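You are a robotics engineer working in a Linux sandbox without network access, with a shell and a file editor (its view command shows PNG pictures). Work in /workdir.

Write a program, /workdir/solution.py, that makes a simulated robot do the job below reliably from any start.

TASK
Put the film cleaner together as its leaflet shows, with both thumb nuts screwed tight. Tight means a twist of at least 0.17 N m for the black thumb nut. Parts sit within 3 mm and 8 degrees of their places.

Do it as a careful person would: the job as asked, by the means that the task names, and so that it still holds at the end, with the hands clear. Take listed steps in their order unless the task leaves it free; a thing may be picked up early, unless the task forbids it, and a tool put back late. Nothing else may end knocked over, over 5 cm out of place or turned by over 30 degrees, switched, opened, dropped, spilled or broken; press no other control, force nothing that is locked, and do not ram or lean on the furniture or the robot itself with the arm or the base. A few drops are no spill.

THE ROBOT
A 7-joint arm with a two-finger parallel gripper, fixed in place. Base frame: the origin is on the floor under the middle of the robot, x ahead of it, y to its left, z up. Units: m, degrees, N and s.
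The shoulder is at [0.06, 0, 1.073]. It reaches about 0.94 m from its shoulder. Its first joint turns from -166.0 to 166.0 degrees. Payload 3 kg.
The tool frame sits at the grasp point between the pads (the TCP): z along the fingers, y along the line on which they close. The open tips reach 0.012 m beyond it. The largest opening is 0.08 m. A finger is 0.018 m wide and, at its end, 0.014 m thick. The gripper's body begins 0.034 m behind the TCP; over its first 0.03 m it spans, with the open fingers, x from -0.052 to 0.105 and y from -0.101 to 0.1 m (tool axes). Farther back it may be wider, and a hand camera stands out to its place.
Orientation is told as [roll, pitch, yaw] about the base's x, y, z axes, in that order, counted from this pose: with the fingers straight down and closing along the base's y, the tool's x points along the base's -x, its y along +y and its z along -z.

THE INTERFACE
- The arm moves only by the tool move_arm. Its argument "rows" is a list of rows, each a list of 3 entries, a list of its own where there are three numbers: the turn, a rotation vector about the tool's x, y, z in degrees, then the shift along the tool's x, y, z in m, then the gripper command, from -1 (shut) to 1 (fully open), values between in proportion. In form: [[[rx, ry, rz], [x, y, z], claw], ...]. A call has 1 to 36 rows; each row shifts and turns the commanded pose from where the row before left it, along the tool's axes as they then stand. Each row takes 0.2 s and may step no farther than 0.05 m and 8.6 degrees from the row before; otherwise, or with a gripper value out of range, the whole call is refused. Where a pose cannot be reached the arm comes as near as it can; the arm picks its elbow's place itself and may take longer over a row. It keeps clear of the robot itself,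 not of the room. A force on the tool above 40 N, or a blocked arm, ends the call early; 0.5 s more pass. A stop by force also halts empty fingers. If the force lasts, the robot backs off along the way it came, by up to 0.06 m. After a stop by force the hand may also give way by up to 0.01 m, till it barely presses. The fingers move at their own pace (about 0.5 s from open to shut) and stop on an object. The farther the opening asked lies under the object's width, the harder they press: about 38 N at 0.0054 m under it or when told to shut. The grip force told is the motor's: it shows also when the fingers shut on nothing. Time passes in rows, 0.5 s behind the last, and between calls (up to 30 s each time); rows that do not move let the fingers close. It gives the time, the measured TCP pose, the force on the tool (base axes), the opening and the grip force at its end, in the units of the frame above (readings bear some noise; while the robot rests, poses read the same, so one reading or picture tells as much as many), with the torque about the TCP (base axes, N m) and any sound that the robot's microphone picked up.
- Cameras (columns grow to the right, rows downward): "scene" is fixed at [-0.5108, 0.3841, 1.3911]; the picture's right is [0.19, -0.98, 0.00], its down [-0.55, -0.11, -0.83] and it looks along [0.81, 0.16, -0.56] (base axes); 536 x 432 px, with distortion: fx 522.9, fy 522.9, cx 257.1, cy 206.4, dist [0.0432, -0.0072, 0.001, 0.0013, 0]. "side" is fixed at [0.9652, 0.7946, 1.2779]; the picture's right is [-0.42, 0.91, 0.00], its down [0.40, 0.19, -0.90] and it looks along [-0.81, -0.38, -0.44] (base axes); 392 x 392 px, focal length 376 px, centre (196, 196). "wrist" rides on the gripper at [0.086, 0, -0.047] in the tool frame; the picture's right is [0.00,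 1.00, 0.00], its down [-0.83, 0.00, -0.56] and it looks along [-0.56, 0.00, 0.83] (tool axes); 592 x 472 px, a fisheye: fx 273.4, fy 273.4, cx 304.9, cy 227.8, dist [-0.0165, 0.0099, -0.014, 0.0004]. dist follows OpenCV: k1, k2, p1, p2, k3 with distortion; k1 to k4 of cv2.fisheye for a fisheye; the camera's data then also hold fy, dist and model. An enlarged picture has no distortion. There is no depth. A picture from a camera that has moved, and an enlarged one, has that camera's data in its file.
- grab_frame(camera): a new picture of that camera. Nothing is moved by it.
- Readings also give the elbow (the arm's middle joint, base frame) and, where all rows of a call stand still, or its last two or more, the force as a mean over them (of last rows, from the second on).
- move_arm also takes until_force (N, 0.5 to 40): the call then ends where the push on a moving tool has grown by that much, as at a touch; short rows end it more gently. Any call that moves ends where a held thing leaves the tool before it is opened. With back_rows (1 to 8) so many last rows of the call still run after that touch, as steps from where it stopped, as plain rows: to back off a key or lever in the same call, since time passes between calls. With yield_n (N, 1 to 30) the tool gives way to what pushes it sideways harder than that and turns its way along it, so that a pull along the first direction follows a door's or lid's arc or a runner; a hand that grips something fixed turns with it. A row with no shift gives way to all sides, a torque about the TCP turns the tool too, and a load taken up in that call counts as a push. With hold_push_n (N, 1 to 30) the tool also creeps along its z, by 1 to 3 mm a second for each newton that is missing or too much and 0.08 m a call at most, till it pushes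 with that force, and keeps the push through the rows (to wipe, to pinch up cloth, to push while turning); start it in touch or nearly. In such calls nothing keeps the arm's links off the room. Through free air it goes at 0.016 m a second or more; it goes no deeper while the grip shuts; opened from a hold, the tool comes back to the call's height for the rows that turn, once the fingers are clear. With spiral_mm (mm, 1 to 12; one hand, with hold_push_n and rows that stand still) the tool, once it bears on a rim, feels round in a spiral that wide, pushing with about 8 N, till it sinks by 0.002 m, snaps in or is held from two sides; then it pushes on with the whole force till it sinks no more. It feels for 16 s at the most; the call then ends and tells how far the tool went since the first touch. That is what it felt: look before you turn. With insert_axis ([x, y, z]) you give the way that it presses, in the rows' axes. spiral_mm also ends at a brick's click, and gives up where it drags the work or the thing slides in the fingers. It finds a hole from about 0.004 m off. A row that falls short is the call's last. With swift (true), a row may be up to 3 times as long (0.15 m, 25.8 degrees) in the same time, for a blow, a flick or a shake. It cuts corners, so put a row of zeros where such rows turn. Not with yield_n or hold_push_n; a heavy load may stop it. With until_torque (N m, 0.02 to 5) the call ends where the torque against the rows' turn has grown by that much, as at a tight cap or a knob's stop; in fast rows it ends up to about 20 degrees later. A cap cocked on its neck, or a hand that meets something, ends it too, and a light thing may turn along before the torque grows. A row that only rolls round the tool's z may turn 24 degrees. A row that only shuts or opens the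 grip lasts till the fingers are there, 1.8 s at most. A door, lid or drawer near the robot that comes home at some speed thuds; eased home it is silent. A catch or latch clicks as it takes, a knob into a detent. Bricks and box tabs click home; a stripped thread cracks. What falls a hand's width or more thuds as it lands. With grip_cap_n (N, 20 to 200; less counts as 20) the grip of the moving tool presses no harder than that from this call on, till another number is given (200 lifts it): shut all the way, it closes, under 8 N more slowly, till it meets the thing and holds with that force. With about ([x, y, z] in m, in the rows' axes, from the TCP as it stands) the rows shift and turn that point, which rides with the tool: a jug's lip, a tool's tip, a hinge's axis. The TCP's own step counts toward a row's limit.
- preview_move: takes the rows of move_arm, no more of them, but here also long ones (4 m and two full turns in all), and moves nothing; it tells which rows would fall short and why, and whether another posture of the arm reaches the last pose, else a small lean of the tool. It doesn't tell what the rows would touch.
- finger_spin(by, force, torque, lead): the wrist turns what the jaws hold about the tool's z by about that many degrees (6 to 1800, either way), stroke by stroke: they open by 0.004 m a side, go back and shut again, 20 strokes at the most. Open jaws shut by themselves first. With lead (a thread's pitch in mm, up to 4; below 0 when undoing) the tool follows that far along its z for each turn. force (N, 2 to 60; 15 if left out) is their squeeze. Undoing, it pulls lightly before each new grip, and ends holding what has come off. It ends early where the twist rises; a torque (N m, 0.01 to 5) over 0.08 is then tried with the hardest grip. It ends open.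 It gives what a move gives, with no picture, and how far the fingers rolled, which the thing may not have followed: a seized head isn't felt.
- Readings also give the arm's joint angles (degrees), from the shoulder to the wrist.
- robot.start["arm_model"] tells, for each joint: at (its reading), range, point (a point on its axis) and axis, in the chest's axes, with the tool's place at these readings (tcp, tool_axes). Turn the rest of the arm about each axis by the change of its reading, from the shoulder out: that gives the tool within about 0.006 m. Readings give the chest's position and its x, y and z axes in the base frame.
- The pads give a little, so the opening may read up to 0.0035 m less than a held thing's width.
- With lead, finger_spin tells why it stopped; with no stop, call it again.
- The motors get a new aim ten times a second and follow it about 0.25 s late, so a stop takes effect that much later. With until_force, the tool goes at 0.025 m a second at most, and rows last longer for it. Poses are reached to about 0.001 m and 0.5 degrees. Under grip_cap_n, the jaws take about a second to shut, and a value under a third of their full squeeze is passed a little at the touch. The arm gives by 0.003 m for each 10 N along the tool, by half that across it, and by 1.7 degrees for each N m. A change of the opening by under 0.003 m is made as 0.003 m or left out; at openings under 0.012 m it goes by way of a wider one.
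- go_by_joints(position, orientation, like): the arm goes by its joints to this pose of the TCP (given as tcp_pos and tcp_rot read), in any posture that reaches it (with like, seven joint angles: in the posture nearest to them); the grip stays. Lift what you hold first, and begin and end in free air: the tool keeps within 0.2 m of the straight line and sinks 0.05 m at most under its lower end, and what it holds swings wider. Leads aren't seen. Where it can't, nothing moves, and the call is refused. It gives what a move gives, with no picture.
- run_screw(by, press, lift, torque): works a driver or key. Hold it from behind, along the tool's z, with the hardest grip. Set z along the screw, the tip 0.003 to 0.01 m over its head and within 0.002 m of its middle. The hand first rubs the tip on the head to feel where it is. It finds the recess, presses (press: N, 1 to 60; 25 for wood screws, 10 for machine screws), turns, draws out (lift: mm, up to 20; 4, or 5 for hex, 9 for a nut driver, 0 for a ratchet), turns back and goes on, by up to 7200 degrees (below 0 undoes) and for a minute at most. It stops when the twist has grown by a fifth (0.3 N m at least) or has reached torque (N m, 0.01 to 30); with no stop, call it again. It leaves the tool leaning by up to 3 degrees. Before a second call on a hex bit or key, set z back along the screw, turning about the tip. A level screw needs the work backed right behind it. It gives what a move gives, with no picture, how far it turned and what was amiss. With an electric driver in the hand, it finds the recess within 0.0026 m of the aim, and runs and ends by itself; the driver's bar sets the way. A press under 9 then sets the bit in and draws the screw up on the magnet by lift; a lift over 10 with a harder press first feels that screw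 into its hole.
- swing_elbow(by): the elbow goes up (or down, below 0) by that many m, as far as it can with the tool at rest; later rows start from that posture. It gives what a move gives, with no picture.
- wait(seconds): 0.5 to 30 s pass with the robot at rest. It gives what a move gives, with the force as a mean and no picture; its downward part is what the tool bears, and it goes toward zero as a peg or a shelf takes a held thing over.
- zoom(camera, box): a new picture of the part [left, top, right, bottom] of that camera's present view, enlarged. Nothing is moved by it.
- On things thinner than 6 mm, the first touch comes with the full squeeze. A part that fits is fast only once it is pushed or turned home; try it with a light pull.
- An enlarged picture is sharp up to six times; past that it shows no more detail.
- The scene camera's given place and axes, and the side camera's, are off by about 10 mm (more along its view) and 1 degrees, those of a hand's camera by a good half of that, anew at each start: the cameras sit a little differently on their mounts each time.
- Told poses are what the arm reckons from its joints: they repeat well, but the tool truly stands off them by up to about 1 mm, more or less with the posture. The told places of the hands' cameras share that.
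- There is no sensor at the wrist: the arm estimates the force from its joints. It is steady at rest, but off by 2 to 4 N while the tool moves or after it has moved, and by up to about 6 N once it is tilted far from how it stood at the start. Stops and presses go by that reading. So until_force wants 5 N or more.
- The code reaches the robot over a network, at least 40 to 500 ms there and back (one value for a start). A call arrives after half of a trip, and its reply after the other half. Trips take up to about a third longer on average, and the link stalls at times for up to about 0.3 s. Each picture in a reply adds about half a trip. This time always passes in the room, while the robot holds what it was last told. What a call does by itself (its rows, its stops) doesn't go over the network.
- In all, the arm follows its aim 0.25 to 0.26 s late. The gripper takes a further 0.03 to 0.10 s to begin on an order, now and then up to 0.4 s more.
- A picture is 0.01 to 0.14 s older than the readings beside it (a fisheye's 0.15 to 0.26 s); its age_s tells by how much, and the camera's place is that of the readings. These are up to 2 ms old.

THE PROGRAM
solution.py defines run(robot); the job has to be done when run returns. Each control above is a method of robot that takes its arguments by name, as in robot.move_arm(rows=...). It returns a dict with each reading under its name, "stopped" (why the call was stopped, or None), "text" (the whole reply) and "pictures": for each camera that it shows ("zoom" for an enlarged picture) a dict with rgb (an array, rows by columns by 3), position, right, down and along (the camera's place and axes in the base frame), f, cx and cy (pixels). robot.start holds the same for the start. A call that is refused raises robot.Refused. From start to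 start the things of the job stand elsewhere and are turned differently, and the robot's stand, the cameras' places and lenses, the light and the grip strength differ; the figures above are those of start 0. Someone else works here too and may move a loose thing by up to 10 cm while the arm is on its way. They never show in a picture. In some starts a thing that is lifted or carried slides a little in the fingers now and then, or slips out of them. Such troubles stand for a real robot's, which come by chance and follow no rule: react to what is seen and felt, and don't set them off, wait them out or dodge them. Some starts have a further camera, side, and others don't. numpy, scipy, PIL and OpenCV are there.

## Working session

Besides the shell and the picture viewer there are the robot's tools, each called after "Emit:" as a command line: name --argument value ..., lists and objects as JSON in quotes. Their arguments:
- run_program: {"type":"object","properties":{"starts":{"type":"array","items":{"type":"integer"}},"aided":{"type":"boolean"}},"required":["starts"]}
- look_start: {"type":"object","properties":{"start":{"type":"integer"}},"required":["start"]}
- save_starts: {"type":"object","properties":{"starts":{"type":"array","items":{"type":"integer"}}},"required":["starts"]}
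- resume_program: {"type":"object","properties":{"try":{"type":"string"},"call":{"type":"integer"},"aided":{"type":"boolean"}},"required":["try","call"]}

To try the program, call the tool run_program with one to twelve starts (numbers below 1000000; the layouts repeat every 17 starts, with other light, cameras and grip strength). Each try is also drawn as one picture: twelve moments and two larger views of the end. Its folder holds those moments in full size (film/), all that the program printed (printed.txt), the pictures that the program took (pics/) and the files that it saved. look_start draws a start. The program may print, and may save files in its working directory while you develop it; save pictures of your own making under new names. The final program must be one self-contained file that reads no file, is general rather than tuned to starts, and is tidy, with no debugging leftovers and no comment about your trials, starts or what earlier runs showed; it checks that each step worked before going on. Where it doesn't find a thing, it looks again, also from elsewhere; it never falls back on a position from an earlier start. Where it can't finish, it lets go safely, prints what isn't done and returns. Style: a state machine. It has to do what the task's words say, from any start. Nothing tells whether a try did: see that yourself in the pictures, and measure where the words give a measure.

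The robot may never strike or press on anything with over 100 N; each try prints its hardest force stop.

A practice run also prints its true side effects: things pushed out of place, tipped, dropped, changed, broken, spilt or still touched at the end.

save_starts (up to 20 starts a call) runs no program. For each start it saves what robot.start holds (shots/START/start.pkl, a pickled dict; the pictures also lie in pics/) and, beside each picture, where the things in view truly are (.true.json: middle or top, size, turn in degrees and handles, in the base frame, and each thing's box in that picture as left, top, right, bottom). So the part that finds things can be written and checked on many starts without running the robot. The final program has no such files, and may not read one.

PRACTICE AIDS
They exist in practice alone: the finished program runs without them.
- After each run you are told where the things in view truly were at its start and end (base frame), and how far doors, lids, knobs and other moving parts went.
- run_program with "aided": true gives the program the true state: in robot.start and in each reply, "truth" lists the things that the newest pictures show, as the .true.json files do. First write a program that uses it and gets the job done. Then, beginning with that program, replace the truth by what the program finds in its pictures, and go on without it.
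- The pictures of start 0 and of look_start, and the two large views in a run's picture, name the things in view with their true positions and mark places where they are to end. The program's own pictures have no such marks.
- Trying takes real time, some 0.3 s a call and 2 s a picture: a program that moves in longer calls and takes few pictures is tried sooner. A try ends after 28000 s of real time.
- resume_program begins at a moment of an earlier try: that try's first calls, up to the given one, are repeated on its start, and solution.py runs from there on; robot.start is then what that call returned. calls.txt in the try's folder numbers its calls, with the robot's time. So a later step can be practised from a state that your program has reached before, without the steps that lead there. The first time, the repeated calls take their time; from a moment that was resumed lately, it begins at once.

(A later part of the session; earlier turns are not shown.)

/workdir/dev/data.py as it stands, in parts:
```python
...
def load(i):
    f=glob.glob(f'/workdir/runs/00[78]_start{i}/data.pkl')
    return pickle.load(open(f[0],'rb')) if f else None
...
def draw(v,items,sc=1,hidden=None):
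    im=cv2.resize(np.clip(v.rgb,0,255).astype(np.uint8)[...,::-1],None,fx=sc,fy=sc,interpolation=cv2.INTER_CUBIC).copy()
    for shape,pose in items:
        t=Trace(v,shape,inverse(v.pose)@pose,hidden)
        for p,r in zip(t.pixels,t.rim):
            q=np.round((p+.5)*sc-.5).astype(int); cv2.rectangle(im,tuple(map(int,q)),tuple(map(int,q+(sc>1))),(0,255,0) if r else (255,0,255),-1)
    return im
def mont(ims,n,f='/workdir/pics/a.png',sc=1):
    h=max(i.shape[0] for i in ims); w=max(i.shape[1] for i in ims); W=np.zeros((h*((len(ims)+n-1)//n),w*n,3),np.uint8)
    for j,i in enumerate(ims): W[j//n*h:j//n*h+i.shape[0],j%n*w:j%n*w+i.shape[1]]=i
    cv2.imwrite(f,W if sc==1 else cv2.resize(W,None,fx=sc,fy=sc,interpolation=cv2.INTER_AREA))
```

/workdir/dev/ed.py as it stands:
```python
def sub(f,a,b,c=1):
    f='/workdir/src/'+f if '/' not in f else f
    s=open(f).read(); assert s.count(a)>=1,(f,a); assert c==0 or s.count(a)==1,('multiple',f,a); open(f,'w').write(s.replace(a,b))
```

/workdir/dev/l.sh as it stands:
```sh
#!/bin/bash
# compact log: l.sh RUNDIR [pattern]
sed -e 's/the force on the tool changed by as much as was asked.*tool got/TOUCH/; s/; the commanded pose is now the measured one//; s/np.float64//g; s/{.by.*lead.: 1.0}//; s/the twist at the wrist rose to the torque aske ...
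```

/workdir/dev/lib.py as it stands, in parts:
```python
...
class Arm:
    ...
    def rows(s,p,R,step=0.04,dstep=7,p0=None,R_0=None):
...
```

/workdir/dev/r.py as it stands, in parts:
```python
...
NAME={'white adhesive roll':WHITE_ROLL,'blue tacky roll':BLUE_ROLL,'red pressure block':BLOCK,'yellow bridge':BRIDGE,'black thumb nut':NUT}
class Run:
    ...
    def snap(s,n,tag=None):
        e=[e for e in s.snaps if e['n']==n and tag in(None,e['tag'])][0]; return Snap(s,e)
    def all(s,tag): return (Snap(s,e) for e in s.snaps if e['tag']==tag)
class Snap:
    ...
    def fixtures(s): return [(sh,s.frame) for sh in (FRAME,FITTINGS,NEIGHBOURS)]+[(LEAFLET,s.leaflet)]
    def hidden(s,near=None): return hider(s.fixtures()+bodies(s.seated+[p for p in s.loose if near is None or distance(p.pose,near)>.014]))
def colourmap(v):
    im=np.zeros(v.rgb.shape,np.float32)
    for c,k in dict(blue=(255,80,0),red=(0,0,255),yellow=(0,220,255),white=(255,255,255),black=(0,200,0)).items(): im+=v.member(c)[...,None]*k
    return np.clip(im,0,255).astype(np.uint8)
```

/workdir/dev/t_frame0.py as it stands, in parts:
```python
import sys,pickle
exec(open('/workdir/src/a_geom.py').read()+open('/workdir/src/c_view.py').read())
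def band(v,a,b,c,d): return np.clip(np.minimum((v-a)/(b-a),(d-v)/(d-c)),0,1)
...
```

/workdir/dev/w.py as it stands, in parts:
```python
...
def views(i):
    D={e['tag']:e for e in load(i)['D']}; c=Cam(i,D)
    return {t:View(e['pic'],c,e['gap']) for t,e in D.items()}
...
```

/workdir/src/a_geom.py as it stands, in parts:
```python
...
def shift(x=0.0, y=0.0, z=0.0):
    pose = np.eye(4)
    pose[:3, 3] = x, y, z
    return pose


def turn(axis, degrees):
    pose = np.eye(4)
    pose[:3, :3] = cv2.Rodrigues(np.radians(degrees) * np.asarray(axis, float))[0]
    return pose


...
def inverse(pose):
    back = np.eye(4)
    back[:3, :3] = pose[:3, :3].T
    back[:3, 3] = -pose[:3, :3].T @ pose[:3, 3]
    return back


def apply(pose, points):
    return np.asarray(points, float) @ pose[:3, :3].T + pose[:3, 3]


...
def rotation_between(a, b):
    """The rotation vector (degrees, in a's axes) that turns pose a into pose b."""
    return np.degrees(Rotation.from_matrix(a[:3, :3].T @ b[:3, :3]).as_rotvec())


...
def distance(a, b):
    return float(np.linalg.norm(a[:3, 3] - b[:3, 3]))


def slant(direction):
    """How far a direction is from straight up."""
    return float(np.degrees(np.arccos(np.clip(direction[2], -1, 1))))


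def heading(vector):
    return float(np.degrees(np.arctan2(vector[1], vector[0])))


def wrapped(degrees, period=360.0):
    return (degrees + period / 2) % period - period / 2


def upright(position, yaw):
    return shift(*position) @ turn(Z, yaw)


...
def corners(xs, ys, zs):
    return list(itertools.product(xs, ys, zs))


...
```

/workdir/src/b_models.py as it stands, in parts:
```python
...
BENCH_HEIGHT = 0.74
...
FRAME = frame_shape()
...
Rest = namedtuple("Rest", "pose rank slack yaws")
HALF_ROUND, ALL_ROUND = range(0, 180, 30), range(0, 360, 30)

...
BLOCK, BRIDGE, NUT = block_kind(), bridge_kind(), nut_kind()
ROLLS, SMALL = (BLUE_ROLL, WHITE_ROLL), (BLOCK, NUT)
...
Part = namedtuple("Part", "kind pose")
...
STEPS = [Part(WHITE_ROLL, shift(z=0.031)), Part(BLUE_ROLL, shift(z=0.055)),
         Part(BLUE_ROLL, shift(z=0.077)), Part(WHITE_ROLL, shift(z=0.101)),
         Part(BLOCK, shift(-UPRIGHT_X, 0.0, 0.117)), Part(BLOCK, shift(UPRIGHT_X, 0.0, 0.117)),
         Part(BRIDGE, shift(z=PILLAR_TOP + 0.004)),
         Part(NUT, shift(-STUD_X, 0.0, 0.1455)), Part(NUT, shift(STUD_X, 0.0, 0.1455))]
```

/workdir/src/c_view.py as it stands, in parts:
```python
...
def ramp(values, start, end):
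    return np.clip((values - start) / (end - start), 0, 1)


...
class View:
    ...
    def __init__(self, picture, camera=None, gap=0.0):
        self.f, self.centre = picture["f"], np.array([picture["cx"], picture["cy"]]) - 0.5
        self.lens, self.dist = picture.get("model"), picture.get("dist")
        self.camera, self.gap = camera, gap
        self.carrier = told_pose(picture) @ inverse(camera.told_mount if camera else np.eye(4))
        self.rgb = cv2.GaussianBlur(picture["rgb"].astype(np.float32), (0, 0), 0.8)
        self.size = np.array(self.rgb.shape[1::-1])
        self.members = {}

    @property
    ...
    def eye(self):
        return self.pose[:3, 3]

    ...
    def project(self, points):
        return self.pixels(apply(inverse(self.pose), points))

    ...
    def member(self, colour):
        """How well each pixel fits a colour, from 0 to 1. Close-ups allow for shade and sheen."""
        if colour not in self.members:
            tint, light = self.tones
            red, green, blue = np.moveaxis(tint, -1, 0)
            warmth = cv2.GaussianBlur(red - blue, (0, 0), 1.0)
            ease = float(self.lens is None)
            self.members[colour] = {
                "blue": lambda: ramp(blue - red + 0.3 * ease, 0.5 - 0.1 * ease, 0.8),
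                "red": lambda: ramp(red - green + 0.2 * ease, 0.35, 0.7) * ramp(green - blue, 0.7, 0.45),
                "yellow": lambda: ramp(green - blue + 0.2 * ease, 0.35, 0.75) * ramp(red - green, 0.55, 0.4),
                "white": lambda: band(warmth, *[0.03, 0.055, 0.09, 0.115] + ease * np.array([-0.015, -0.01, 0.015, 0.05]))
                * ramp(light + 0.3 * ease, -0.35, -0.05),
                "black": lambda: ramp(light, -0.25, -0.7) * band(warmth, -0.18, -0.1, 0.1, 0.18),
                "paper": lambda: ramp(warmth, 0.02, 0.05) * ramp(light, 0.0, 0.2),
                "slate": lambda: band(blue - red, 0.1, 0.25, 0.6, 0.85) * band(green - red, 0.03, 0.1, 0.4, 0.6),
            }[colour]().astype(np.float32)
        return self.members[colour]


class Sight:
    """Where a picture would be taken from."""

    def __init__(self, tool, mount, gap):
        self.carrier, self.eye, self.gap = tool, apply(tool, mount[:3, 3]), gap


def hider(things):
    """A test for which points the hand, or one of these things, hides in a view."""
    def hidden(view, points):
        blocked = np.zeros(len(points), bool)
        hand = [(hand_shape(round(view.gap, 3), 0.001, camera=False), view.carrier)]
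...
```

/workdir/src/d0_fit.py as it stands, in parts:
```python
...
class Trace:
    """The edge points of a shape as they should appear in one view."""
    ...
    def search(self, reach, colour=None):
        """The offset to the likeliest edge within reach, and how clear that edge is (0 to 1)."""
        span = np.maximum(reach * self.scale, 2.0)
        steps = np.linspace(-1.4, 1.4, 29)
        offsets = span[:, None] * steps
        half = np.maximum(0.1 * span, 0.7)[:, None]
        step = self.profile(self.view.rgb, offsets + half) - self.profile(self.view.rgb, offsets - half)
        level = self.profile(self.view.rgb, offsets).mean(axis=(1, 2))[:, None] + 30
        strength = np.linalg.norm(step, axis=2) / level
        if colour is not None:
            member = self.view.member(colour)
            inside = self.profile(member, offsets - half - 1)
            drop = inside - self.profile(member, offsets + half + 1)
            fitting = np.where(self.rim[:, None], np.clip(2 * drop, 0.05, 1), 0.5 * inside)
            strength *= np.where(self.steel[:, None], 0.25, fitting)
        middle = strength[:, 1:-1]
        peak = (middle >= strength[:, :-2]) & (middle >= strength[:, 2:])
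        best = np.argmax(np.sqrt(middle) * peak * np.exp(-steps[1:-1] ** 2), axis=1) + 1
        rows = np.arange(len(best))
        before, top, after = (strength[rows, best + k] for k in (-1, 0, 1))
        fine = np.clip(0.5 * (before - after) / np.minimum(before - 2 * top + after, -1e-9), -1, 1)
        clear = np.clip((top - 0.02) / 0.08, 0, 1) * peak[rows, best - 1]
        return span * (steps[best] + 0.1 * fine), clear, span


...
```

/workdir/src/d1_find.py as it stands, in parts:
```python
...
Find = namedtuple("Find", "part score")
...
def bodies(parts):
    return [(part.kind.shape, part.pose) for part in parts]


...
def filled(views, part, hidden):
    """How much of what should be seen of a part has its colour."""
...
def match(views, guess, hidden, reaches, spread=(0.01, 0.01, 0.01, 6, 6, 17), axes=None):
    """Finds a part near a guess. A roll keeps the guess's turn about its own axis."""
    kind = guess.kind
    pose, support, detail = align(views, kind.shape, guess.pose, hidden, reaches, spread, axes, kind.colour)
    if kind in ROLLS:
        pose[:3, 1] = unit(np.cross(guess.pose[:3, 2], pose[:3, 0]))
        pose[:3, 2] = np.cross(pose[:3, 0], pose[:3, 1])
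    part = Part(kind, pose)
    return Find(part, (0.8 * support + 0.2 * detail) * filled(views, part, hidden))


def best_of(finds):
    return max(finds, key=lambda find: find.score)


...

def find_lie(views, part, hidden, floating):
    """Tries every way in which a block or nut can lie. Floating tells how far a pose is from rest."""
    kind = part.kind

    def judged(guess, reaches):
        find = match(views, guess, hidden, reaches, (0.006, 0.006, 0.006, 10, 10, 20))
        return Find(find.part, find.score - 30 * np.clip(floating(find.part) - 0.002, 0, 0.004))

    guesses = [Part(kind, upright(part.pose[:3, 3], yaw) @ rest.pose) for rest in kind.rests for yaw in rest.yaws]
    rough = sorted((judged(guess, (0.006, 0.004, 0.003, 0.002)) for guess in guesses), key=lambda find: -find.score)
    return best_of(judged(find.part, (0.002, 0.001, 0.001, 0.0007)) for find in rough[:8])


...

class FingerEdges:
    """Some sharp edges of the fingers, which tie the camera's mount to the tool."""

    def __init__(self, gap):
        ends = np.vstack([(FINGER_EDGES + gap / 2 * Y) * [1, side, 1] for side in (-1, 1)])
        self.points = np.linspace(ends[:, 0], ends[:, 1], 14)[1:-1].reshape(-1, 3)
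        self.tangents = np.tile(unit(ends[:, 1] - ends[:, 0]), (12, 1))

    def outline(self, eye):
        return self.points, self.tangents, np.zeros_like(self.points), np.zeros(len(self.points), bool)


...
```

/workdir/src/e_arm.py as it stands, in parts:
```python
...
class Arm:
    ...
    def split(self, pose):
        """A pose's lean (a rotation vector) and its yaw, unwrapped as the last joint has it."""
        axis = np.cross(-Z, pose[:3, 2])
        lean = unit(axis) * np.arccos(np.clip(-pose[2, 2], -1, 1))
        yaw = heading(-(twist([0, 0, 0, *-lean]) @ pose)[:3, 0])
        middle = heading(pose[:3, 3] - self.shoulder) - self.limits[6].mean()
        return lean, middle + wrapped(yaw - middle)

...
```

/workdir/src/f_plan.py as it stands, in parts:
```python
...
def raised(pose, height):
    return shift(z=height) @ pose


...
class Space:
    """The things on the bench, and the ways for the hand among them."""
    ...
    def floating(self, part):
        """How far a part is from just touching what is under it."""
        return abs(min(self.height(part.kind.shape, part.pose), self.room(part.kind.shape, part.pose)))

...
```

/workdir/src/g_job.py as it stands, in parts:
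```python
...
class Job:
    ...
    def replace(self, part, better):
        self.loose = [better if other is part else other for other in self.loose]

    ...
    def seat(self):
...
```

```bash
cd /workdir; for i in 3 5 9; do echo == $i; dev/l.sh runs/018_start$i 'found [12] |lie ' 150 | tail -n 40 | head -14; done
```

```text
== 3
[169 310] lie 0.71 rank 0 [ 263.4 -109.4 12.4] yaw -5.3 xz 0.2 tilt 0.2 ERR [-0.4 -1.5 0.2] dyaw 0.7 ttilt 0 1.6s
[173 319] lie 0.64 rank 0 [377.6 120.5 12.7] yaw -5.0 xz 0.2 tilt 1.4 ERR [-0.1 -0.7 0.5] dyaw -0.0 ttilt 0 1.5s
[213 391] lie 0.73 rank 0 [ 263.2 -108.8 12.6] yaw -5.4 xz 0.1 tilt 0.3 ERR [-0.6 -0.9 0.4] dyaw 0.5 ttilt 0 1.6s
[282 502] found 2 in 4 views 2.0s: black [283 127 8] | black [120 59 7]
[286 516] lie 0.53 rank 0 [282.0 127.5 8.6] yaw 17.5 xz -0.4 tilt 0.8 ERR [-0.7 -0.6 1.4] dyaw 0.5 ttilt 0 0.8s
[290 524] lie 0.44 rank 0 [121.4 56.2 8.1] yaw 4.4 xz 0.1 tilt 0.2 ERR [-1.3 -0.9 0.9] dyaw -9.6 ttilt 0 0.9s
[342 766] found 1 in 4 views 1.8s: black [123 56 7]
[346 778] lie 0.28 rank 0 [122.1 55.9 8.5] yaw 13.7 xz 0.9 tilt 1.0 ERR [-0.7 -1.1 1.3] dyaw -0.3 ttilt 0 0.8s
[356 791] found 1 in 4 views 2.0s: black [120 58 8]
[360 804] lie 0.30 rank 0 [121.6 55.7 7.9] yaw 13.0 xz 0.5 tilt 0.7 ERR [-1.1 -1.4 0.7] dyaw -1.0 ttilt 0 0.9s
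[370 818] found 1 in 4 views 0.4s: black [123 56 7]
[374 831] lie 0.27 rank 0 [122.5 55.5 7.6] yaw 9.3 xz 1.3 tilt 1.5 ERR [-0.2 -1.5 0.4] dyaw -4.7 ttilt 0 0.9s
[384 846] found 1 in 4 views 1.9s: black [122 56 6]
[389 864] lie 0.30 rank 0 [121.8 56.7 7.5] yaw -6.2 xz -0.6 tilt 0.6 ERR [-0.9 -0.4 0.3] dyaw 9.8 ttilt 0 0.8s
== 5
[217 404] lie 0.55 rank 0 [348.3 -36.3 12.3] yaw 108.4 xz 0.7 tilt 1.3 ERR [-1.3 0.6 0.0] dyaw -0.2 ttilt 0 1.5s
[221 413] lie 0.58 rank 0 [ 382.8 -150.7 13.0] yaw 146.3 xz -0.4 tilt 0.5 ERR [-2.0 0.3 0.7] dyaw 0.8 ttilt 0 1.4s
[259 475] lie 0.55 rank 0 [347.9 -36.3 12.5] yaw 108.4 xz 1.4 tilt 1.8 ERR [-1.7 0.6 0.2] dyaw -0.2 ttilt 0 1.7s
[356 629] found 2 in 4 views 1.8s: black [ 323 -185 4] | black [301 288 8]
[360 640] lie 0.34 rank 0 [ 326.0 -187.7 3.3] yaw 61.6 xz -0.5 tilt 1.0 ERR [ 2.2 -1.8 -4.0] dyaw -0.0 ttilt 0 0.8s
[370 656] found 2 in 4 views 1.9s: black [ 322 -185 10] | black [301 287 6]
[374 668] lie 0.39 rank 0 [ 322.6 -184.4 9.0] yaw 36.9 xz 0.2 tilt 0.3 ERR [-1.2 1.5 1.7] dyaw 5.4 ttilt 0 0.9s
[378 679] lie 0.37 rank 0 [303.1 286.9 7.4] yaw 63.6 xz 0.7 tilt 2.7 ERR [-2.3 -0.4 0.2] dyaw 1.1 ttilt 0 0.8s
[407 725] found 2 in 4 views 2.0s: black [ -31 -129 4] | black [301 289 5]
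[411 740] lie 0.39 rank 0 [ -31.2 -128.0 7.9] yaw 57.8 xz 0.1 tilt 0.2 ERR [-1.8 1.5 0.6] dyaw 1.2 ttilt 0 0.9s
[415 752] lie 0.40 rank 0 [303.2 287.7 7.6] yaw 62.8 xz 0.9 tilt 1.2 ERR [-2.2 0.4 0.3] dyaw 0.3 ttilt 0 0.8s
[467 1018] found 1 in 4 views 1.6s: black [301 288 8]
[471 1030] lie 0.31 rank 0 [302.9 287.9 7.0] yaw 62.6 xz 0.2 tilt 0.4 ERR [-2.4 0.6 -0.2] dyaw 0.0 ttilt 0 0.9s
[481 1048] found 1 in 4 views 1.7s: black [301 290 6]
== 9
[175 302] lie 0.72 rank 0 [350.0 143.5 11.8] yaw 146.2 xz 1.7 tilt 1.8 ERR [-0.6 -0.6 -0.0] dyaw 0.2 ttilt 0 1.9s
[179 312] lie 0.78 rank 0 [ 31.7 180.6 11.8] yaw 41.1 xz 0.1 tilt 0.4 ERR [-0.8 -0.3 -0.0] dyaw 0.1 ttilt 0 1.5s
[217 375] lie 0.68 rank 0 [ 31.9 179.9 12.4] yaw 41.0 xz 0.5 tilt 1.0 ERR [-0.6 -1.0 0.5] dyaw -0.0 ttilt 0 1.8s
[288 496] found 2 in 4 views 2.0s: black [ 372 -167 7] | black [ 188 -150 0]
[292 508] lie 0.66 rank 0 [ 372.6 -167.5 7.5] yaw 60.8 xz 0.2 tilt 0.2 ERR [-0.6 -0.4 0.6] dyaw 1.9 ttilt 0 1.0s
[296 515] lie 0.36 rank 0 [ 187.4 -150.1 3.6] yaw 54.1 xz -0.7 tilt 0.7 ERR [-4.1 -0.8 -3.3] dyaw 0.2 ttilt 0 0.9s
[348 777] found 1 in 4 views 1.6s: black [ 188 -150 0]
[352 787] lie 0.23 rank 0 [ 186.2 -150.1 1.6] yaw 53.7 xz -1.3 tilt 1.3 ERR [-5.3 -0.7 -5.3] dyaw -0.3 ttilt 0 0.9s
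[362 803] found 1 in 4 views 1.6s: black [ 188 -150 0]
[366 811] lie 0.05 rank 0 [ 190.6 -150.4 -2.5] yaw 54.7 xz -2.4 tilt 2.5 ERR [-0.8 -1.1 -9.3] dyaw 0.7 ttilt 0 0.8s
[376 825] found 1 in 4 views 1.8s: black [ 188 -150 0]
[380 840] lie 0.07 rank 1 [ 191.1 -143.1 -3.1] yaw 27.5 xz 11.6 tilt 50.2 ERR [-0.3 6.2 -9.9] dyaw 3.5 ttilt 0 0.8s
[390 857] found 1 in 4 views 1.8s: black [ 189 -150 0]
[394 869] lie 0.29 rank 0 [ 191.4 -145.9 1.8] yaw 54.5 xz 0.7 tilt 0.7 ERR [-0.0 3.4 -5.0] dyaw 0.5 ttilt 0 0.9s
```

```bash
cd /workdir; cat > /tmp/a.py <<'EOF'
exec(open('/workdir/dev/r.py').read())
ims=[]
for name,n in (('018_start3',346),('018_start5',471),('018_start5',360),('018_start9',352),('018_start9',366)):
    s=Run(name).snap(n,'lie'); k=s.parts[0].kind
    row=[draw(v,[(k.shape,s.parts[0].pose)],1,s.hidden(s.guess)) for v in s.views]+[colourmap(v) for v in s.views]
    ims+=[cv2.resize(i,(300,300),interpolation=cv2.INTER_AREA) for i in row]
    print(name,[v.size for v in s.views],[round(v.f) for v in s.views])
mont(ims,4)
EOF
python3 /tmp/a.py
```

```text
018_start3 [array([592, 592]), array([592, 592])] [1923, 1960]
018_start5 [array([592, 592]), array([592, 592])] [1954, 1916]
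018_start5 [array([592, 592]), array([592, 592])] [1727, 1926]
018_start9 [array([592, 592]), array([592, 592])] [1914, 1926]
018_start9 [array([592, 592]), array([592, 592])] [1669, 1980]
```

View /workdir/pics/a.png

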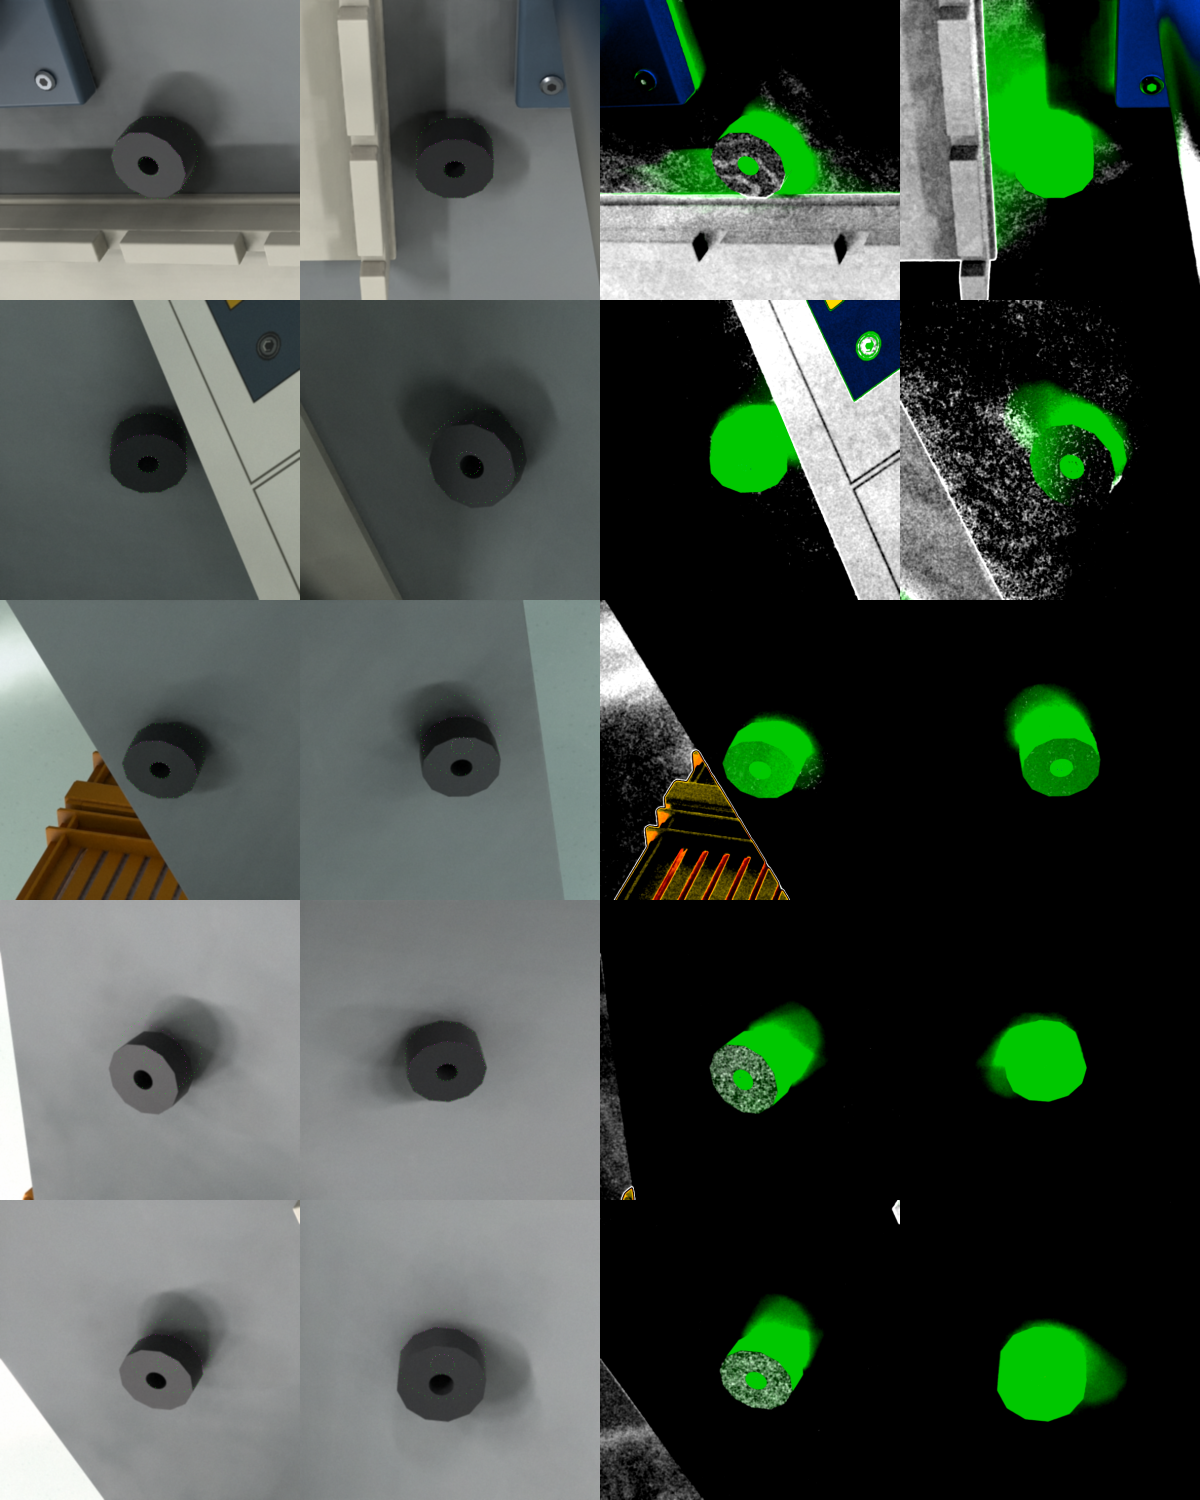

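```bash
cd /workdir; cp -r src /tmp/src_018; python3 - <<'EOF'
exec(open('dev/ed.py').read())
sub('c_view.py','''        self.members = {}
''','''        self.members, self.edge_maps = {}, {}
''')
sub('c_view.py','''        return self.members[colour]
''','''        return self.members[colour]

    def edges(self, radius):
        """For each of eight directions, how clear and how near (in pixels) a sharp edge is."""
        if radius not in self.edge_maps:
            level = cv2.GaussianBlur(self.rgb.mean(axis=2), (0, 0), 2) + 30
            down, right = np.gradient(self.rgb, axis=(0, 1))
            slopes = [np.linalg.norm(right * np.float32(np.cos(angle)) + down * np.float32(np.sin(angle)), axis=2) / level
                      for angle in np.arange(8) * np.pi / 8]
            disc = cv2.getStructuringElement(cv2.MORPH_ELLIPSE, (2 * radius + 1,) * 2)
            clear = [ramp(slopes[k] - 1.5 * slopes[k - 4], 0.015, 0.07) for k in range(8)]
            self.edge_maps[radius] = np.array([cv2.GaussianBlur(cv2.dilate(image, disc), (0, 0), radius) for image in clear])
        return self.edge_maps[radius]
''')
sub('c_view.py','''"black": lambda: ramp(light, -0.25, -0.7)''','''"black": lambda: ramp(light - 0.3 * ease, -0.25, -0.7)''')
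sub('d0_fit.py','''        if colour is not None:
            member''','''        if colour is not None and self.view.lens is not None:
            member''')
open('src/d0_fit.py','a').write('''

def scan(views, shape, pose, hidden, shifts):
    """For each shift of a shape, the share of its outline that then lies near edges."""
    total, length = np.zeros(len(shifts)), 1e-9
    for view in views:
        trace = Trace(view, shape, inverse(view.pose) @ pose, hidden)
        if len(trace.points) < 5:
            continue
        some = slice(None, None, len(trace.points) // 120 + 1)
        pixels = trace.pixels[some, None]
        slopes = (view.project(apply(pose, trace.points[some])[:, None] + 1e-3 * np.eye(3)) - pixels) * 1e3
        spots = np.clip(pixels + 0.5 + shifts @ slopes, 0, view.size - 1).astype(int)
        directions = np.round(np.arctan2(*trace.normals[some, ::-1].T) * 8 / np.pi).astype(int) % 8
        edges = view.edges(max(1, round(0.0006 * view.f / np.linalg.norm(pose[:3, 3] - view.eye))))
        total += trace.length[some] @ edges[directions[:, None], spots[..., 1], spots[..., 0]] * some.step
        length += trace.length.sum()
    return total / length
''')
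s=open('src/d1_find.py').read()
a=s.index('def find_lie('); b=s.index('class FingerEdges')
s=s[:a]+'''def pinpoint(views, kind, poses, hidden, slack, spread, axes=None, tries=2):
    """Finds in close-ups a part that is within some slack (along the axes) of one of the poses."""
    shifts = np.array(corners(*(np.linspace(-half, half, 2 * round(half / 0.0014) + 1) for half in slack)))
    doubt = 0.04 * np.sum((shifts / slack) ** 2, axis=1)
    shifts = shifts if axes is None else shifts @ axes[:3, :3].T
    rough = []
    for pose in poses:
        scores = scan(views, kind.shape, pose, hidden, shifts) - doubt
        rough.append(Find(Part(kind, shift(*shifts[scores.argmax()]) @ pose), scores.max()))
    rough.sort(key=lambda find: -find.score)
    return [match(views, find.part, hidden, (0.002, 0.0015, 0.001, 0.001, 0.0007), spread, axes) for find in rough[:tries]]


def find_lie(views, part, hidden, floating):
    """Tries every way in which a block or nut can lie. Floating tells how far a pose is from rest."""
    kind = part.kind
    middle = np.maximum(part.pose[:3, 3], [-9, -9, BENCH_HEIGHT + 0.010])
    poses = [upright(middle, yaw) @ rest.pose for rest in kind.rests for yaw in rest.yaws]
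    finds = pinpoint(views, kind, poses, hidden, (0.009, 0.009, 0.006), (0.003, 0.003, 0.003, 10, 10, 10), tries=12)
    return best_of(Find(find.part, find.score - 30 * np.clip(floating(find.part) - 0.002, 0, 0.004)) for find in finds)


def find_held(view, held, tool, hidden):
    """A part in the fingers, which may have slid or swung between the pads."""
    kind, spread = held.kind, (0.001, 0.001, 0.001, 1.5, 2, 1.5)
    find, = pinpoint([view], kind, [tool @ held.pose], hidden, (0.003, 0.0015, 0.003), spread, tool)
    swings = [tool @ turn(Y, pitch) @ held.pose for pitch in np.arange(-30, 31, 5 if kind in SMALL else 2)]
    slid = best_of(pinpoint([view], kind, swings, hidden, (0.010, 0.0015, 0.008), spread, tool, 4))
    return slid if slid.score > find.score + 0.06 else find


def find_near(views, part, hidden):
    """A part that is about where it was seen before."""
    poses = [upright(part.pose[:3, 3], yaw) @ shift(*-part.pose[:3, 3]) @ part.pose for yaw in (0, -2, 2, -4, 4)]
    return best_of(pinpoint(views, part.kind, poses, hidden, (0.007, 0.007, 0.003), (0.002, 0.002, 0.001, 1.5, 1.5, 3)))


def find_seated(views, kind, seat, hidden):
    """A part in or a little above its seat."""
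    poses = [raised(seat, 0.003) @ turn(Z, yaw) for yaw in ((0, 10, 20) if kind is NUT else (0,))]
    return best_of(pinpoint(views, kind, poses, hidden, (0.003, 0.003, 0.006), (0.002, 0.002, 0.002, 4, 4, 4), seat))


'''+s[b:]
s=s.replace('''    return Find(part, (0.8 * support + 0.2 * detail) * filled(views, part, hidden))''','''    if views[0].lens is None:
        return Find(part, (0.6 * support + 0.4 * detail) * min(1.0, filled(views, part, hidden) / 0.6))
    return Find(part, (0.8 * support + 0.2 * detail) * filled(views, part, hidden))''')
open('src/d1_find.py','w').write(s)
sub('b_models.py','range(0, 180, 30), range(0, 360, 30)','range(0, 180, 12), range(0, 360, 12)')
EOF
cat > dev/t_fit.py <<'EOF'
# t_fit.py TAG RUN... : refits the stored close-ups
exec(open('/workdir/dev/r.py').read())
tag=sys.argv[1]; rows=[]; ims=[]
for name in sys.argv[2:]:
  for d in sorted(glob.glob(f'/workdir/runs/{name}')):
    R=Run(d); st=pickle.load(open('/workdir/shots/1/start.pkl','rb')); name=os.path.basename(d)
    for s in R.all(tag):
        k=s.parts[0].kind
        if os.environ.get('K') and k.colour not in os.environ['K']: continue
        if os.environ.get('N') and str(s.n) not in os.environ['N'].split(','): continue
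        g=s.guess if tag!='seat' else s.parts[0].pose
        ts=[t for t in s.truth if NAME.get(t['name']) is k]
        if not ts: continue
        t=min(ts,key=lambda t:np.linalg.norm(t['centre']-g[:3,3])); t0=time.time()
        hid=s.hidden(g if tag!='held' else None)
        if tag=='lie':
            sp=Space(None,s.frame,s.fixtures()+bodies(s.seated+[p for p in s.loose if distance(p.pose,g)>.014])); f=find_lie(s.views,Part(k,g),hid,sp.floating)
        elif tag=='held': f=find_held(s.views[0],Part(k,inverse(s.tool)@g),s.tool,hid)
        elif tag=='near': f=find_near(s.views,Part(k,g),hid)
        else:
            if len(s.seated)==9: continue
            hid=hider([(FRAME,s.frame)]+bodies(s.seated)); f=find_seated(s.views,k,s.frame@STEPS[len(s.seated)].pose,hid)
        e=(f.part.pose[:3,3]-t['centre'])*1000; e0=(s.parts[0].pose[:3,3]-t['centre'])*1000
        dt=slant(f.part.pose[:3,2])-t['tilt'] if k not in ROLLS else 0; dy=wrapped(heading(f.part.pose[:3,0])-t['yaw'],30 if k is NUT else 180)
        rows.append((name,s.n,k.colour,f.score,e,e0,dt,dy,time.time()-t0))
        if os.environ.get('N'): ims+=[draw(v,[(k.shape,f.part.pose)],1,hid) for v in s.views]
if ims: mont(ims,4,sc=.6)
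for c in ('white','blue','red','yellow','black'):
    r=[x for x in rows if x[2]==c]
    if not r: continue
    sc=np.array([x[3] for x in r]); e=np.array([np.linalg.norm(x[4]) for x in r]); e0=np.array([np.linalg.norm(x[5]) for x in r])
    print(c,len(r),'score%',np.percentile(sc,[0,10,50])*100,'err',np.percentile(e,[50,90,100]),'old',np.percentile(e0,[50,90,100]),f'{np.mean([x[8] for x in r]):.2f}s')
    for x in r:
        if x[3]<.42 or np.linalg.norm(x[4])>2.8 or abs(x[6])>4 or os.environ.get('N'): print('    ',x[0],x[1],f'{x[3]:.2f}',x[4],'old',x[5],f'dtilt {x[6]:.0f} dyaw {x[7]:.0f}')
EOF
export OMP_NUM_THREADS=1 OPENBLAS_NUM_THREADS=1; (python3 dev/t_fit.py lie '01[68]_*' > /tmp/lie.txt 2>&1 &) ; python3 dev/t_fit.py held '01[68]_*'; python3 dev/t_fit.py near '01[68]_*';  python3 dev/t_fit.py seat '01[68]_*'; sleep 30; cat /tmp/lie.txt
```

```text
white 40 score% [77.1 81.0 87.8] err [1.9 2.9 4.3] old [1.8 2.7 3.2] 0.25s
     018_start0 224 0.77 [-1.0  1.0 -4.0] old [-0.8  0.5  0.8] dtilt 0 dyaw 0
     018_start2 142 0.92 [-1.6 -2.3  1.1] old [-1.7 -2.2  1.0] dtilt 0 dyaw -0
     018_start2 145 0.85 [-1.6 -1.1  2.1] old [-1.8 -0.4  1.0] dtilt 0 dyaw -0
     018_start6 72 0.86 [-2.0  1.6  1.6] old [-2.0  1.6  1.6] dtilt 0 dyaw 0
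     018_start6 176 0.86 [-1.6  1.5  2.3] old [-1.6  1.5  2.3] dtilt 0 dyaw -0
blue 48 score% [81.4 83.6 88.7] err [1.9 2.9 4.3] old [1.9 3.0 5.3] 0.25s
     016_start1 117 0.88 [-1.5 -0.3 -4.0] old [-1.5 -0.3 -4.0] dtilt 0 dyaw -0
     018_start2 77 0.96 [-0.6 -2.6  1.4] old [-0.7 -2.5  1.5] dtilt 0 dyaw -0
     018_start6 106 0.91 [-2.0  1.0  2.1] old [-2.8  1.1  1.6] dtilt 0 dyaw 0
     018_start6 108 0.89 [-2.3  1.4  2.0] old [-2.7  1.6  1.6] dtilt 0 dyaw -0
     018_start6 139 0.82 [-1.0  2.4  1.7] old [-0.8  2.4  1.8] dtilt 0 dyaw 0
     018_start6 142 0.89 [-1.6  1.2  2.0] old [-1.5  1.1  2.0] dtilt 0 dyaw 0
red 40 score% [81.9 91.3 96.2] err [2.4 3.3 4.0] old [2.2 2.9 3.8] 0.22s
     018_start0 307 0.95 [-2.8  1.2  0.3] old [-2.8  0.8  0.3] dtilt -1 dyaw -1
     018_start2 187 0.98 [-2.6 -1.4  1.1] old [-2.4 -1.4  1.2] dtilt -2 dyaw 1
     018_start5 269 0.93 [ 1.4  2.8 -0.8] old [0.7 1.4 0.1] dtilt 2 dyaw 0
     018_start6 218 0.99 [-3.7  1.4  0.2] old [-1.2  1.0  1.9] dtilt 3 dyaw 0
     018_start6 258 0.94 [-2.9  1.9  1.0] old [-2.9  1.9  1.0] dtilt -2 dyaw 0
     018_start8 244 0.91 [-1.0 -1.5  2.5] old [-0.9 -1.2  2.5] dtilt 1 dyaw 0
     018_start8 247 0.98 [-3.1  0.7  0.3] old [-2.0 -0.6  1.5] dtilt -1 dyaw 0
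     018_start9 192 0.99 [-2.8  2.3 -0.8] old [-1.8  1.3  0.2] dtilt 2 dyaw 0
     018_start9 227 0.90 [-3.1  0.9 -1.1] old [-1.8  0.8 -0.1] dtilt -0 dyaw -0
yellow 26 score% [73.4 94.3 99.7] err [1.9 2.6 4.5] old [2.0 2.5 2.5] 0.46s
     018_start5 303 0.95 [1.7 1.4 2.4] old [0.2 1.7 1.9] dtilt 1 dyaw 1
     018_start9 265 0.73 [-1.4  2.4  3.5] old [-1.5  1.3  0.2] dtilt -2 dyaw -1
black 40 score% [81.3 87.2 91.3] err [1.8 3.3 3.5] old [1.6 3.5 7.1] 0.22s
     016_start7 371 0.86 [ 2.7 -0.8  1.6] old [ 1.8 -0.1  1.1] dtilt -1 dyaw 1
     018_start2 332 0.87 [-2.4 -1.2  1.9] old [-0.9 -1.2  1.1] dtilt 1 dyaw -8
     018_start2 385 0.90 [-2.7 -1.5  1.2] old [-1.4 -0.7  0.5] dtilt 0 dyaw -1
     018_start6 389 0.89 [0.5 0.1 3.0] old [ 0.8 -0.5  3.3] dtilt 1 dyaw 3
     018_start6 391 0.88 [0.3 0.6 3.4] old [0.3 0.6 3.4] dtilt 0 dyaw 3
     018_start8 381 0.94 [-1.7 -2.0  1.9] old [-1.5 -0.5  0.9] dtilt -0 dyaw 0
     018_start8 437 0.97 [-1.3  3.2  0.7] old [-1.4  4.6 -0.6] dtilt -0 dyaw -0
white 23 score% [64.4 78.5 88.8] err [2.3 2.9 3.8] old [2.0 2.6 4.3] 0.27s
     016_start7 203 0.86 [1.4 0.0 2.9] old [ 1.5 -0.3  4.1] dtilt 0 dyaw 0
     018_start0 202 0.89 [-2.8  0.9 -0.5] old [-2.0  0.6  0.5] dtilt 0 dyaw -0
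     018_start2 138 0.89 [-1.8 -1.8  1.2] old [-2.0 -1.6  0.7] dtilt 0 dyaw 0
     018_start5 184 0.66 [-1.5  1.8  3.0] old [-1.3  1.4  3.6] dtilt 0 dyaw 0
blue 27 score% [44.3 77.9 89.9] err [ 1.4  2.6 76.5] old [ 1.3  2.8 76.5] 0.27s
     018_start5 99 0.44 [ 57.1 -50.9   0.6] old [ 57.1 -50.9   0.6] dtilt 0 dyaw 43
red 18 score% [86.7 96.5 99.6] err [1.8 3.1 3.3] old [1.6 3.0 3.4] 0.31s
     018_start2 180 0.99 [-2.5 -1.4  1.5] old [-2.6 -1.5  1.6] dtilt 2 dyaw -0
     018_start2 218 1.00 [-2.5 -1.1  1.9] old [-2.5 -1.0  1.9] dtilt 1 dyaw -1
     018_start6 211 0.99 [-1.4  1.1  2.5] old [-0.9  1.0  1.8] dtilt 1 dyaw 0
     018_start6 249 1.00 [-1.0  1.4  2.3] old [-1.0  1.5  2.3] dtilt 2 dyaw -0
yellow 13 score% [52.0 92.9 99.6] err [ 2.0  3.0 30.9] old [ 1.9  2.6 30.7] 0.27s
     016_start1 261 0.52 [-30.6   4.0   0.6] old [-30.4   3.9   0.0] dtilt 1 dyaw 1
     018_start2 283 1.00 [-2.0 -2.2  0.9] old [-1.8 -1.6  0.1] dtilt 0 dyaw -0
black 20 score% [81.8 93.6 96.9] err [1.9 2.9 3.0] old [1.8 2.8 3.1] 0.31s
     018_start0 376 0.98 [-2.1  0.3  2.0] old [-2.1  0.2  2.0] dtilt 0 dyaw -1
     018_start6 327 0.99 [-1.3  1.5  2.2] old [-1.4  1.5  2.3] dtilt 0 dyaw -2
     018_start6 382 0.97 [-0.7  1.4  2.4] old [-0.6  1.4  2.4] dtilt 0 dyaw 0
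white 20 score% [ 1.1 79.1 89.4] err [ 1.6  2.4 78.8] old [ 1.6  2.7 80.4] 0.21s
     016_start7 189 0.01 [ 0.4 -0.5 78.8] old [ 2.1  1.0 80.4] dtilt 0 dyaw -0
blue 20 score% [ 0.0 85.6 91.9] err [ 1.8  2.6 29.0] old [ 1.8  2.5 23.7] 0.21s
     016_start7 129 0.00 [-2.3  0.5 28.9] old [-1.0 -0.2 23.7] dtilt 0 dyaw -0
     018_start6 154 0.93 [-1.9  2.1  0.7] old [-1.9  2.2  0.8] dtilt 0 dyaw -0
red 18 score% [76.4 80.6 87.1] err [1.8 2.6 3.1] old [1.8 2.5 2.8] 0.22s
     018_start2 237 0.92 [-1.5 -2.6  0.7] old [-1.4 -2.4  0.5] dtilt -1 dyaw 0
yellow 9 score% [90.1 91.4 97.2] err [2.3 2.5 2.7] old [2.3 2.5 2.7] 0.21s
black 18 score% [86.7 90.8 98.6] err [1.6 2.2 2.7] old [1.6 2.2 2.8] 0.26s
red 27 score% [75.6 78.1 86.1] err [2.0 2.9 3.1] old [1.9 2.9 3.0] 1.23s
     018_start2 170 0.87 [-1.9 -1.1  2.0] old [-1.8 -1.1  2.0] dtilt 1 dyaw 1
     018_start2 212 0.80 [-1.6 -1.0  2.4] old [-1.5 -1.0  2.4] dtilt 1 dyaw 1
     018_start6 243 0.88 [-1.6  1.7  1.9] old [-1.6  1.7  1.9] dtilt 2 dyaw -1
     018_start8 234 0.93 [-0.3 -1.3  2.5] old [-0.3 -1.4  2.6] dtilt 1 dyaw -1
black 66 score% [57.8 65.7 91.2] err [  1.8   2.7 158.2] old [  2.3   7.2 157.8] 0.92s
     018_start0 366 0.68 [-2.9  0.5  1.0] old [-1.5  0.9  1.0] dtilt 0 dyaw 0
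     018_start3 459 0.64 [-1.3 -2.4  1.2] old [-0.1 -1.8  1.0] dtilt 0 dyaw 1
     018_start5 541 0.58 [ 105.8 -101.8  -59.0] old [ 103.4 -101.7  -62.2] dtilt 88 dyaw -4
     018_start5 555 0.75 [-1.3  1.8  0.3] old [-1.1  2.0  0.2] dtilt 4 dyaw -6
     018_start6 321 0.97 [-0.9  2.2  2.3] old [-0.9  2.2  2.4] dtilt 1 dyaw 1
```

```bash
cd /workdir; cat > dev/t_held.py <<'EOF'
exec(open('/workdir/dev/r.py').read())
rows=[]
for name in sys.argv[1:]:
 for d in sorted(glob.glob(f'/workdir/runs/{name}')):
  R=Run(d); prev=None
  for e in R.snaps:
    if e['tag']=='near': near=e['parts'][0][1]; first=True
    if e['tag']!='held': continue
    k=KINDS[e['parts'][0][0]]
    if os.environ.get('K') and k.colour not in os.environ['K']: continue
    s=Snap(R,e)
    if first:
        g=inverse(s.tool)@s.guess; n=inverse(s.tool)@near; g[0,3],g[2,3]=n[0,3],n[2,3]
    first=False
    f=find_held(s.views[0],Part(k,g),s.tool,s.hidden()); h=inverse(s.tool)@f.part.pose
    rows.append((k.colour,(h-g)[:3,3]*1000,g[:3,:3]@rotation_between(g,h),f.score,os.path.basename(d),s.n))
for c in ('white','blue','red','yellow','black'):
    r=[x for x in rows if x[0]==c]
    if not r: continue
    d=np.array([x[1] for x in r]); a=np.array([x[2] for x in r]); print(c,len(r),'mean',d.mean(0),'sd',d.std(0),'rot',a.mean(0),a.std(0))
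    for x in r:
        if np.hypot(x[1][0],x[1][2])>2.2: print('     ',x[4],x[5],x[1],x[2],f'{x[3]:.2f}')
EOF
export OMP_NUM_THREADS=1 OPENBLAS_NUM_THREADS=1; python3 dev/t_held.py '018_*'
```

```text
white 31 mean [-0.2  0.1  0.1] sd [0.8 1.1 0.9] rot [ 0.0 -0.1  0.1] [0.1 1.0 0.4]
      018_start5 188 [ 0.1 -0.5  2.7] [-0.0 -3.1 -0.3] 0.86
      018_start5 192 [-2.2 -1.4  2.4] [ 0.0 -3.5 -0.4] 0.81
blue 39 mean [-0.9 -0.1  0.8] sd [1.2 1.0 1.9] rot [-0.0 -0.5 -0.0] [0.1 1.7 0.4]
      018_start2 77 [-3.0  1.1 -0.4] [ 0.0  0.6 -0.0] 0.96
      018_start5 120 [-2.7 -1.6  3.7] [ 0.0 -2.2 -0.6] 0.86
      018_start5 123 [-1.2 -1.8  2.9] [-0.0 -1.7 -0.5] 0.87
      018_start6 43 [-5.2 -1.4 11.5] [ -0.1 -10.4   0.1] 0.90
      018_start6 103 [-1.9  1.0  1.2] [-0.0 -0.8 -0.1] 0.88
      018_start6 106 [-2.0 -1.3  1.4] [-0.0 -0.7 -0.0] 0.91
      018_start6 108 [-2.1 -1.2  0.7] [-0.0 -0.7 -0.1] 0.88
red 30 mean [-1.0  0.1  0.4] sd [1.0 1.0 1.2] rot [ 0.2  0.5 -0.1] [0.4 0.8 0.2]
      018_start2 222 [-2.8 -0.6  1.6] [-0.2 -0.1 -0.0] 0.98
      018_start3 186 [-0.2  1.5  3.3] [ 0.2  0.1 -0.1] 1.00
      018_start3 188 [-0.1  1.7  3.1] [ 0.1  1.2 -0.0] 1.00
      018_start6 218 [-3.0 -0.7  0.3] [-0.0  0.2 -0.1] 0.90
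      018_start6 256 [-4.3 -1.4  3.7] [-0.0  3.4  0.0] 0.99
      018_start6 258 [-1.6 -1.4  1.8] [0.0 1.0 0.0] 0.91
yellow 21 mean [-0.1  0.0  0.3] sd [0.6 1.0 1.1] rot [-0.1  0.3  0.0] [0.2 1.4 0.3]
      018_start9 265 [0.2 0.6 3.1] [-0.2  4.4 -0.1] 0.93
      018_start9 267 [0.7 0.5 2.2] [-0.3  4.2 -0.1] 0.86
black 32 mean [ 0.2  0.0 -0.4] sd [0.8 0.8 0.7] rot [ 0.0  0.3 -0.0] [0.2 0.4 0.1]
```

```bash
cd /workdir; export OMP_NUM_THREADS=1; N=541 python3 dev/t_fit.py lie 018_start5; cp pics/a.png pics/b.png; N=218,258 python3 dev/t_fit.py held 018_start6; python3 -c "
import cv2,numpy as np
a=cv2.imread('/workdir/pics/a.png');b=cv2.imread('/workdir/pics/b.png');w=a.shape[1]//2
cv2.imwrite('/workdir/pics/a.png',cv2.resize(np.hstack([b[:,:w],a[:,:w]]),None,fx=1.2,fy=1.2))"
```

```text
black 1 score% [57.8 57.8 57.8] err [158.2 158.2 158.2] old [157.8 157.8 157.8] 1.14s
     018_start5 541 0.58 [ 105.8 -101.8  -59.0] old [ 103.4 -101.7  -62.2] dtilt 88 dyaw -4
red 2 score% [94.1 94.6 96.8] err [3.8 3.9 4.0] old [3.0 3.5 3.6] 0.24s
     018_start6 218 0.99 [-3.7  1.4  0.2] old [-1.2  1.0  1.9] dtilt 3 dyaw 0
     018_start6 258 0.94 [-2.9  1.9  1.0] old [-2.9  1.9  1.0] dtilt -2 dyaw 0
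```

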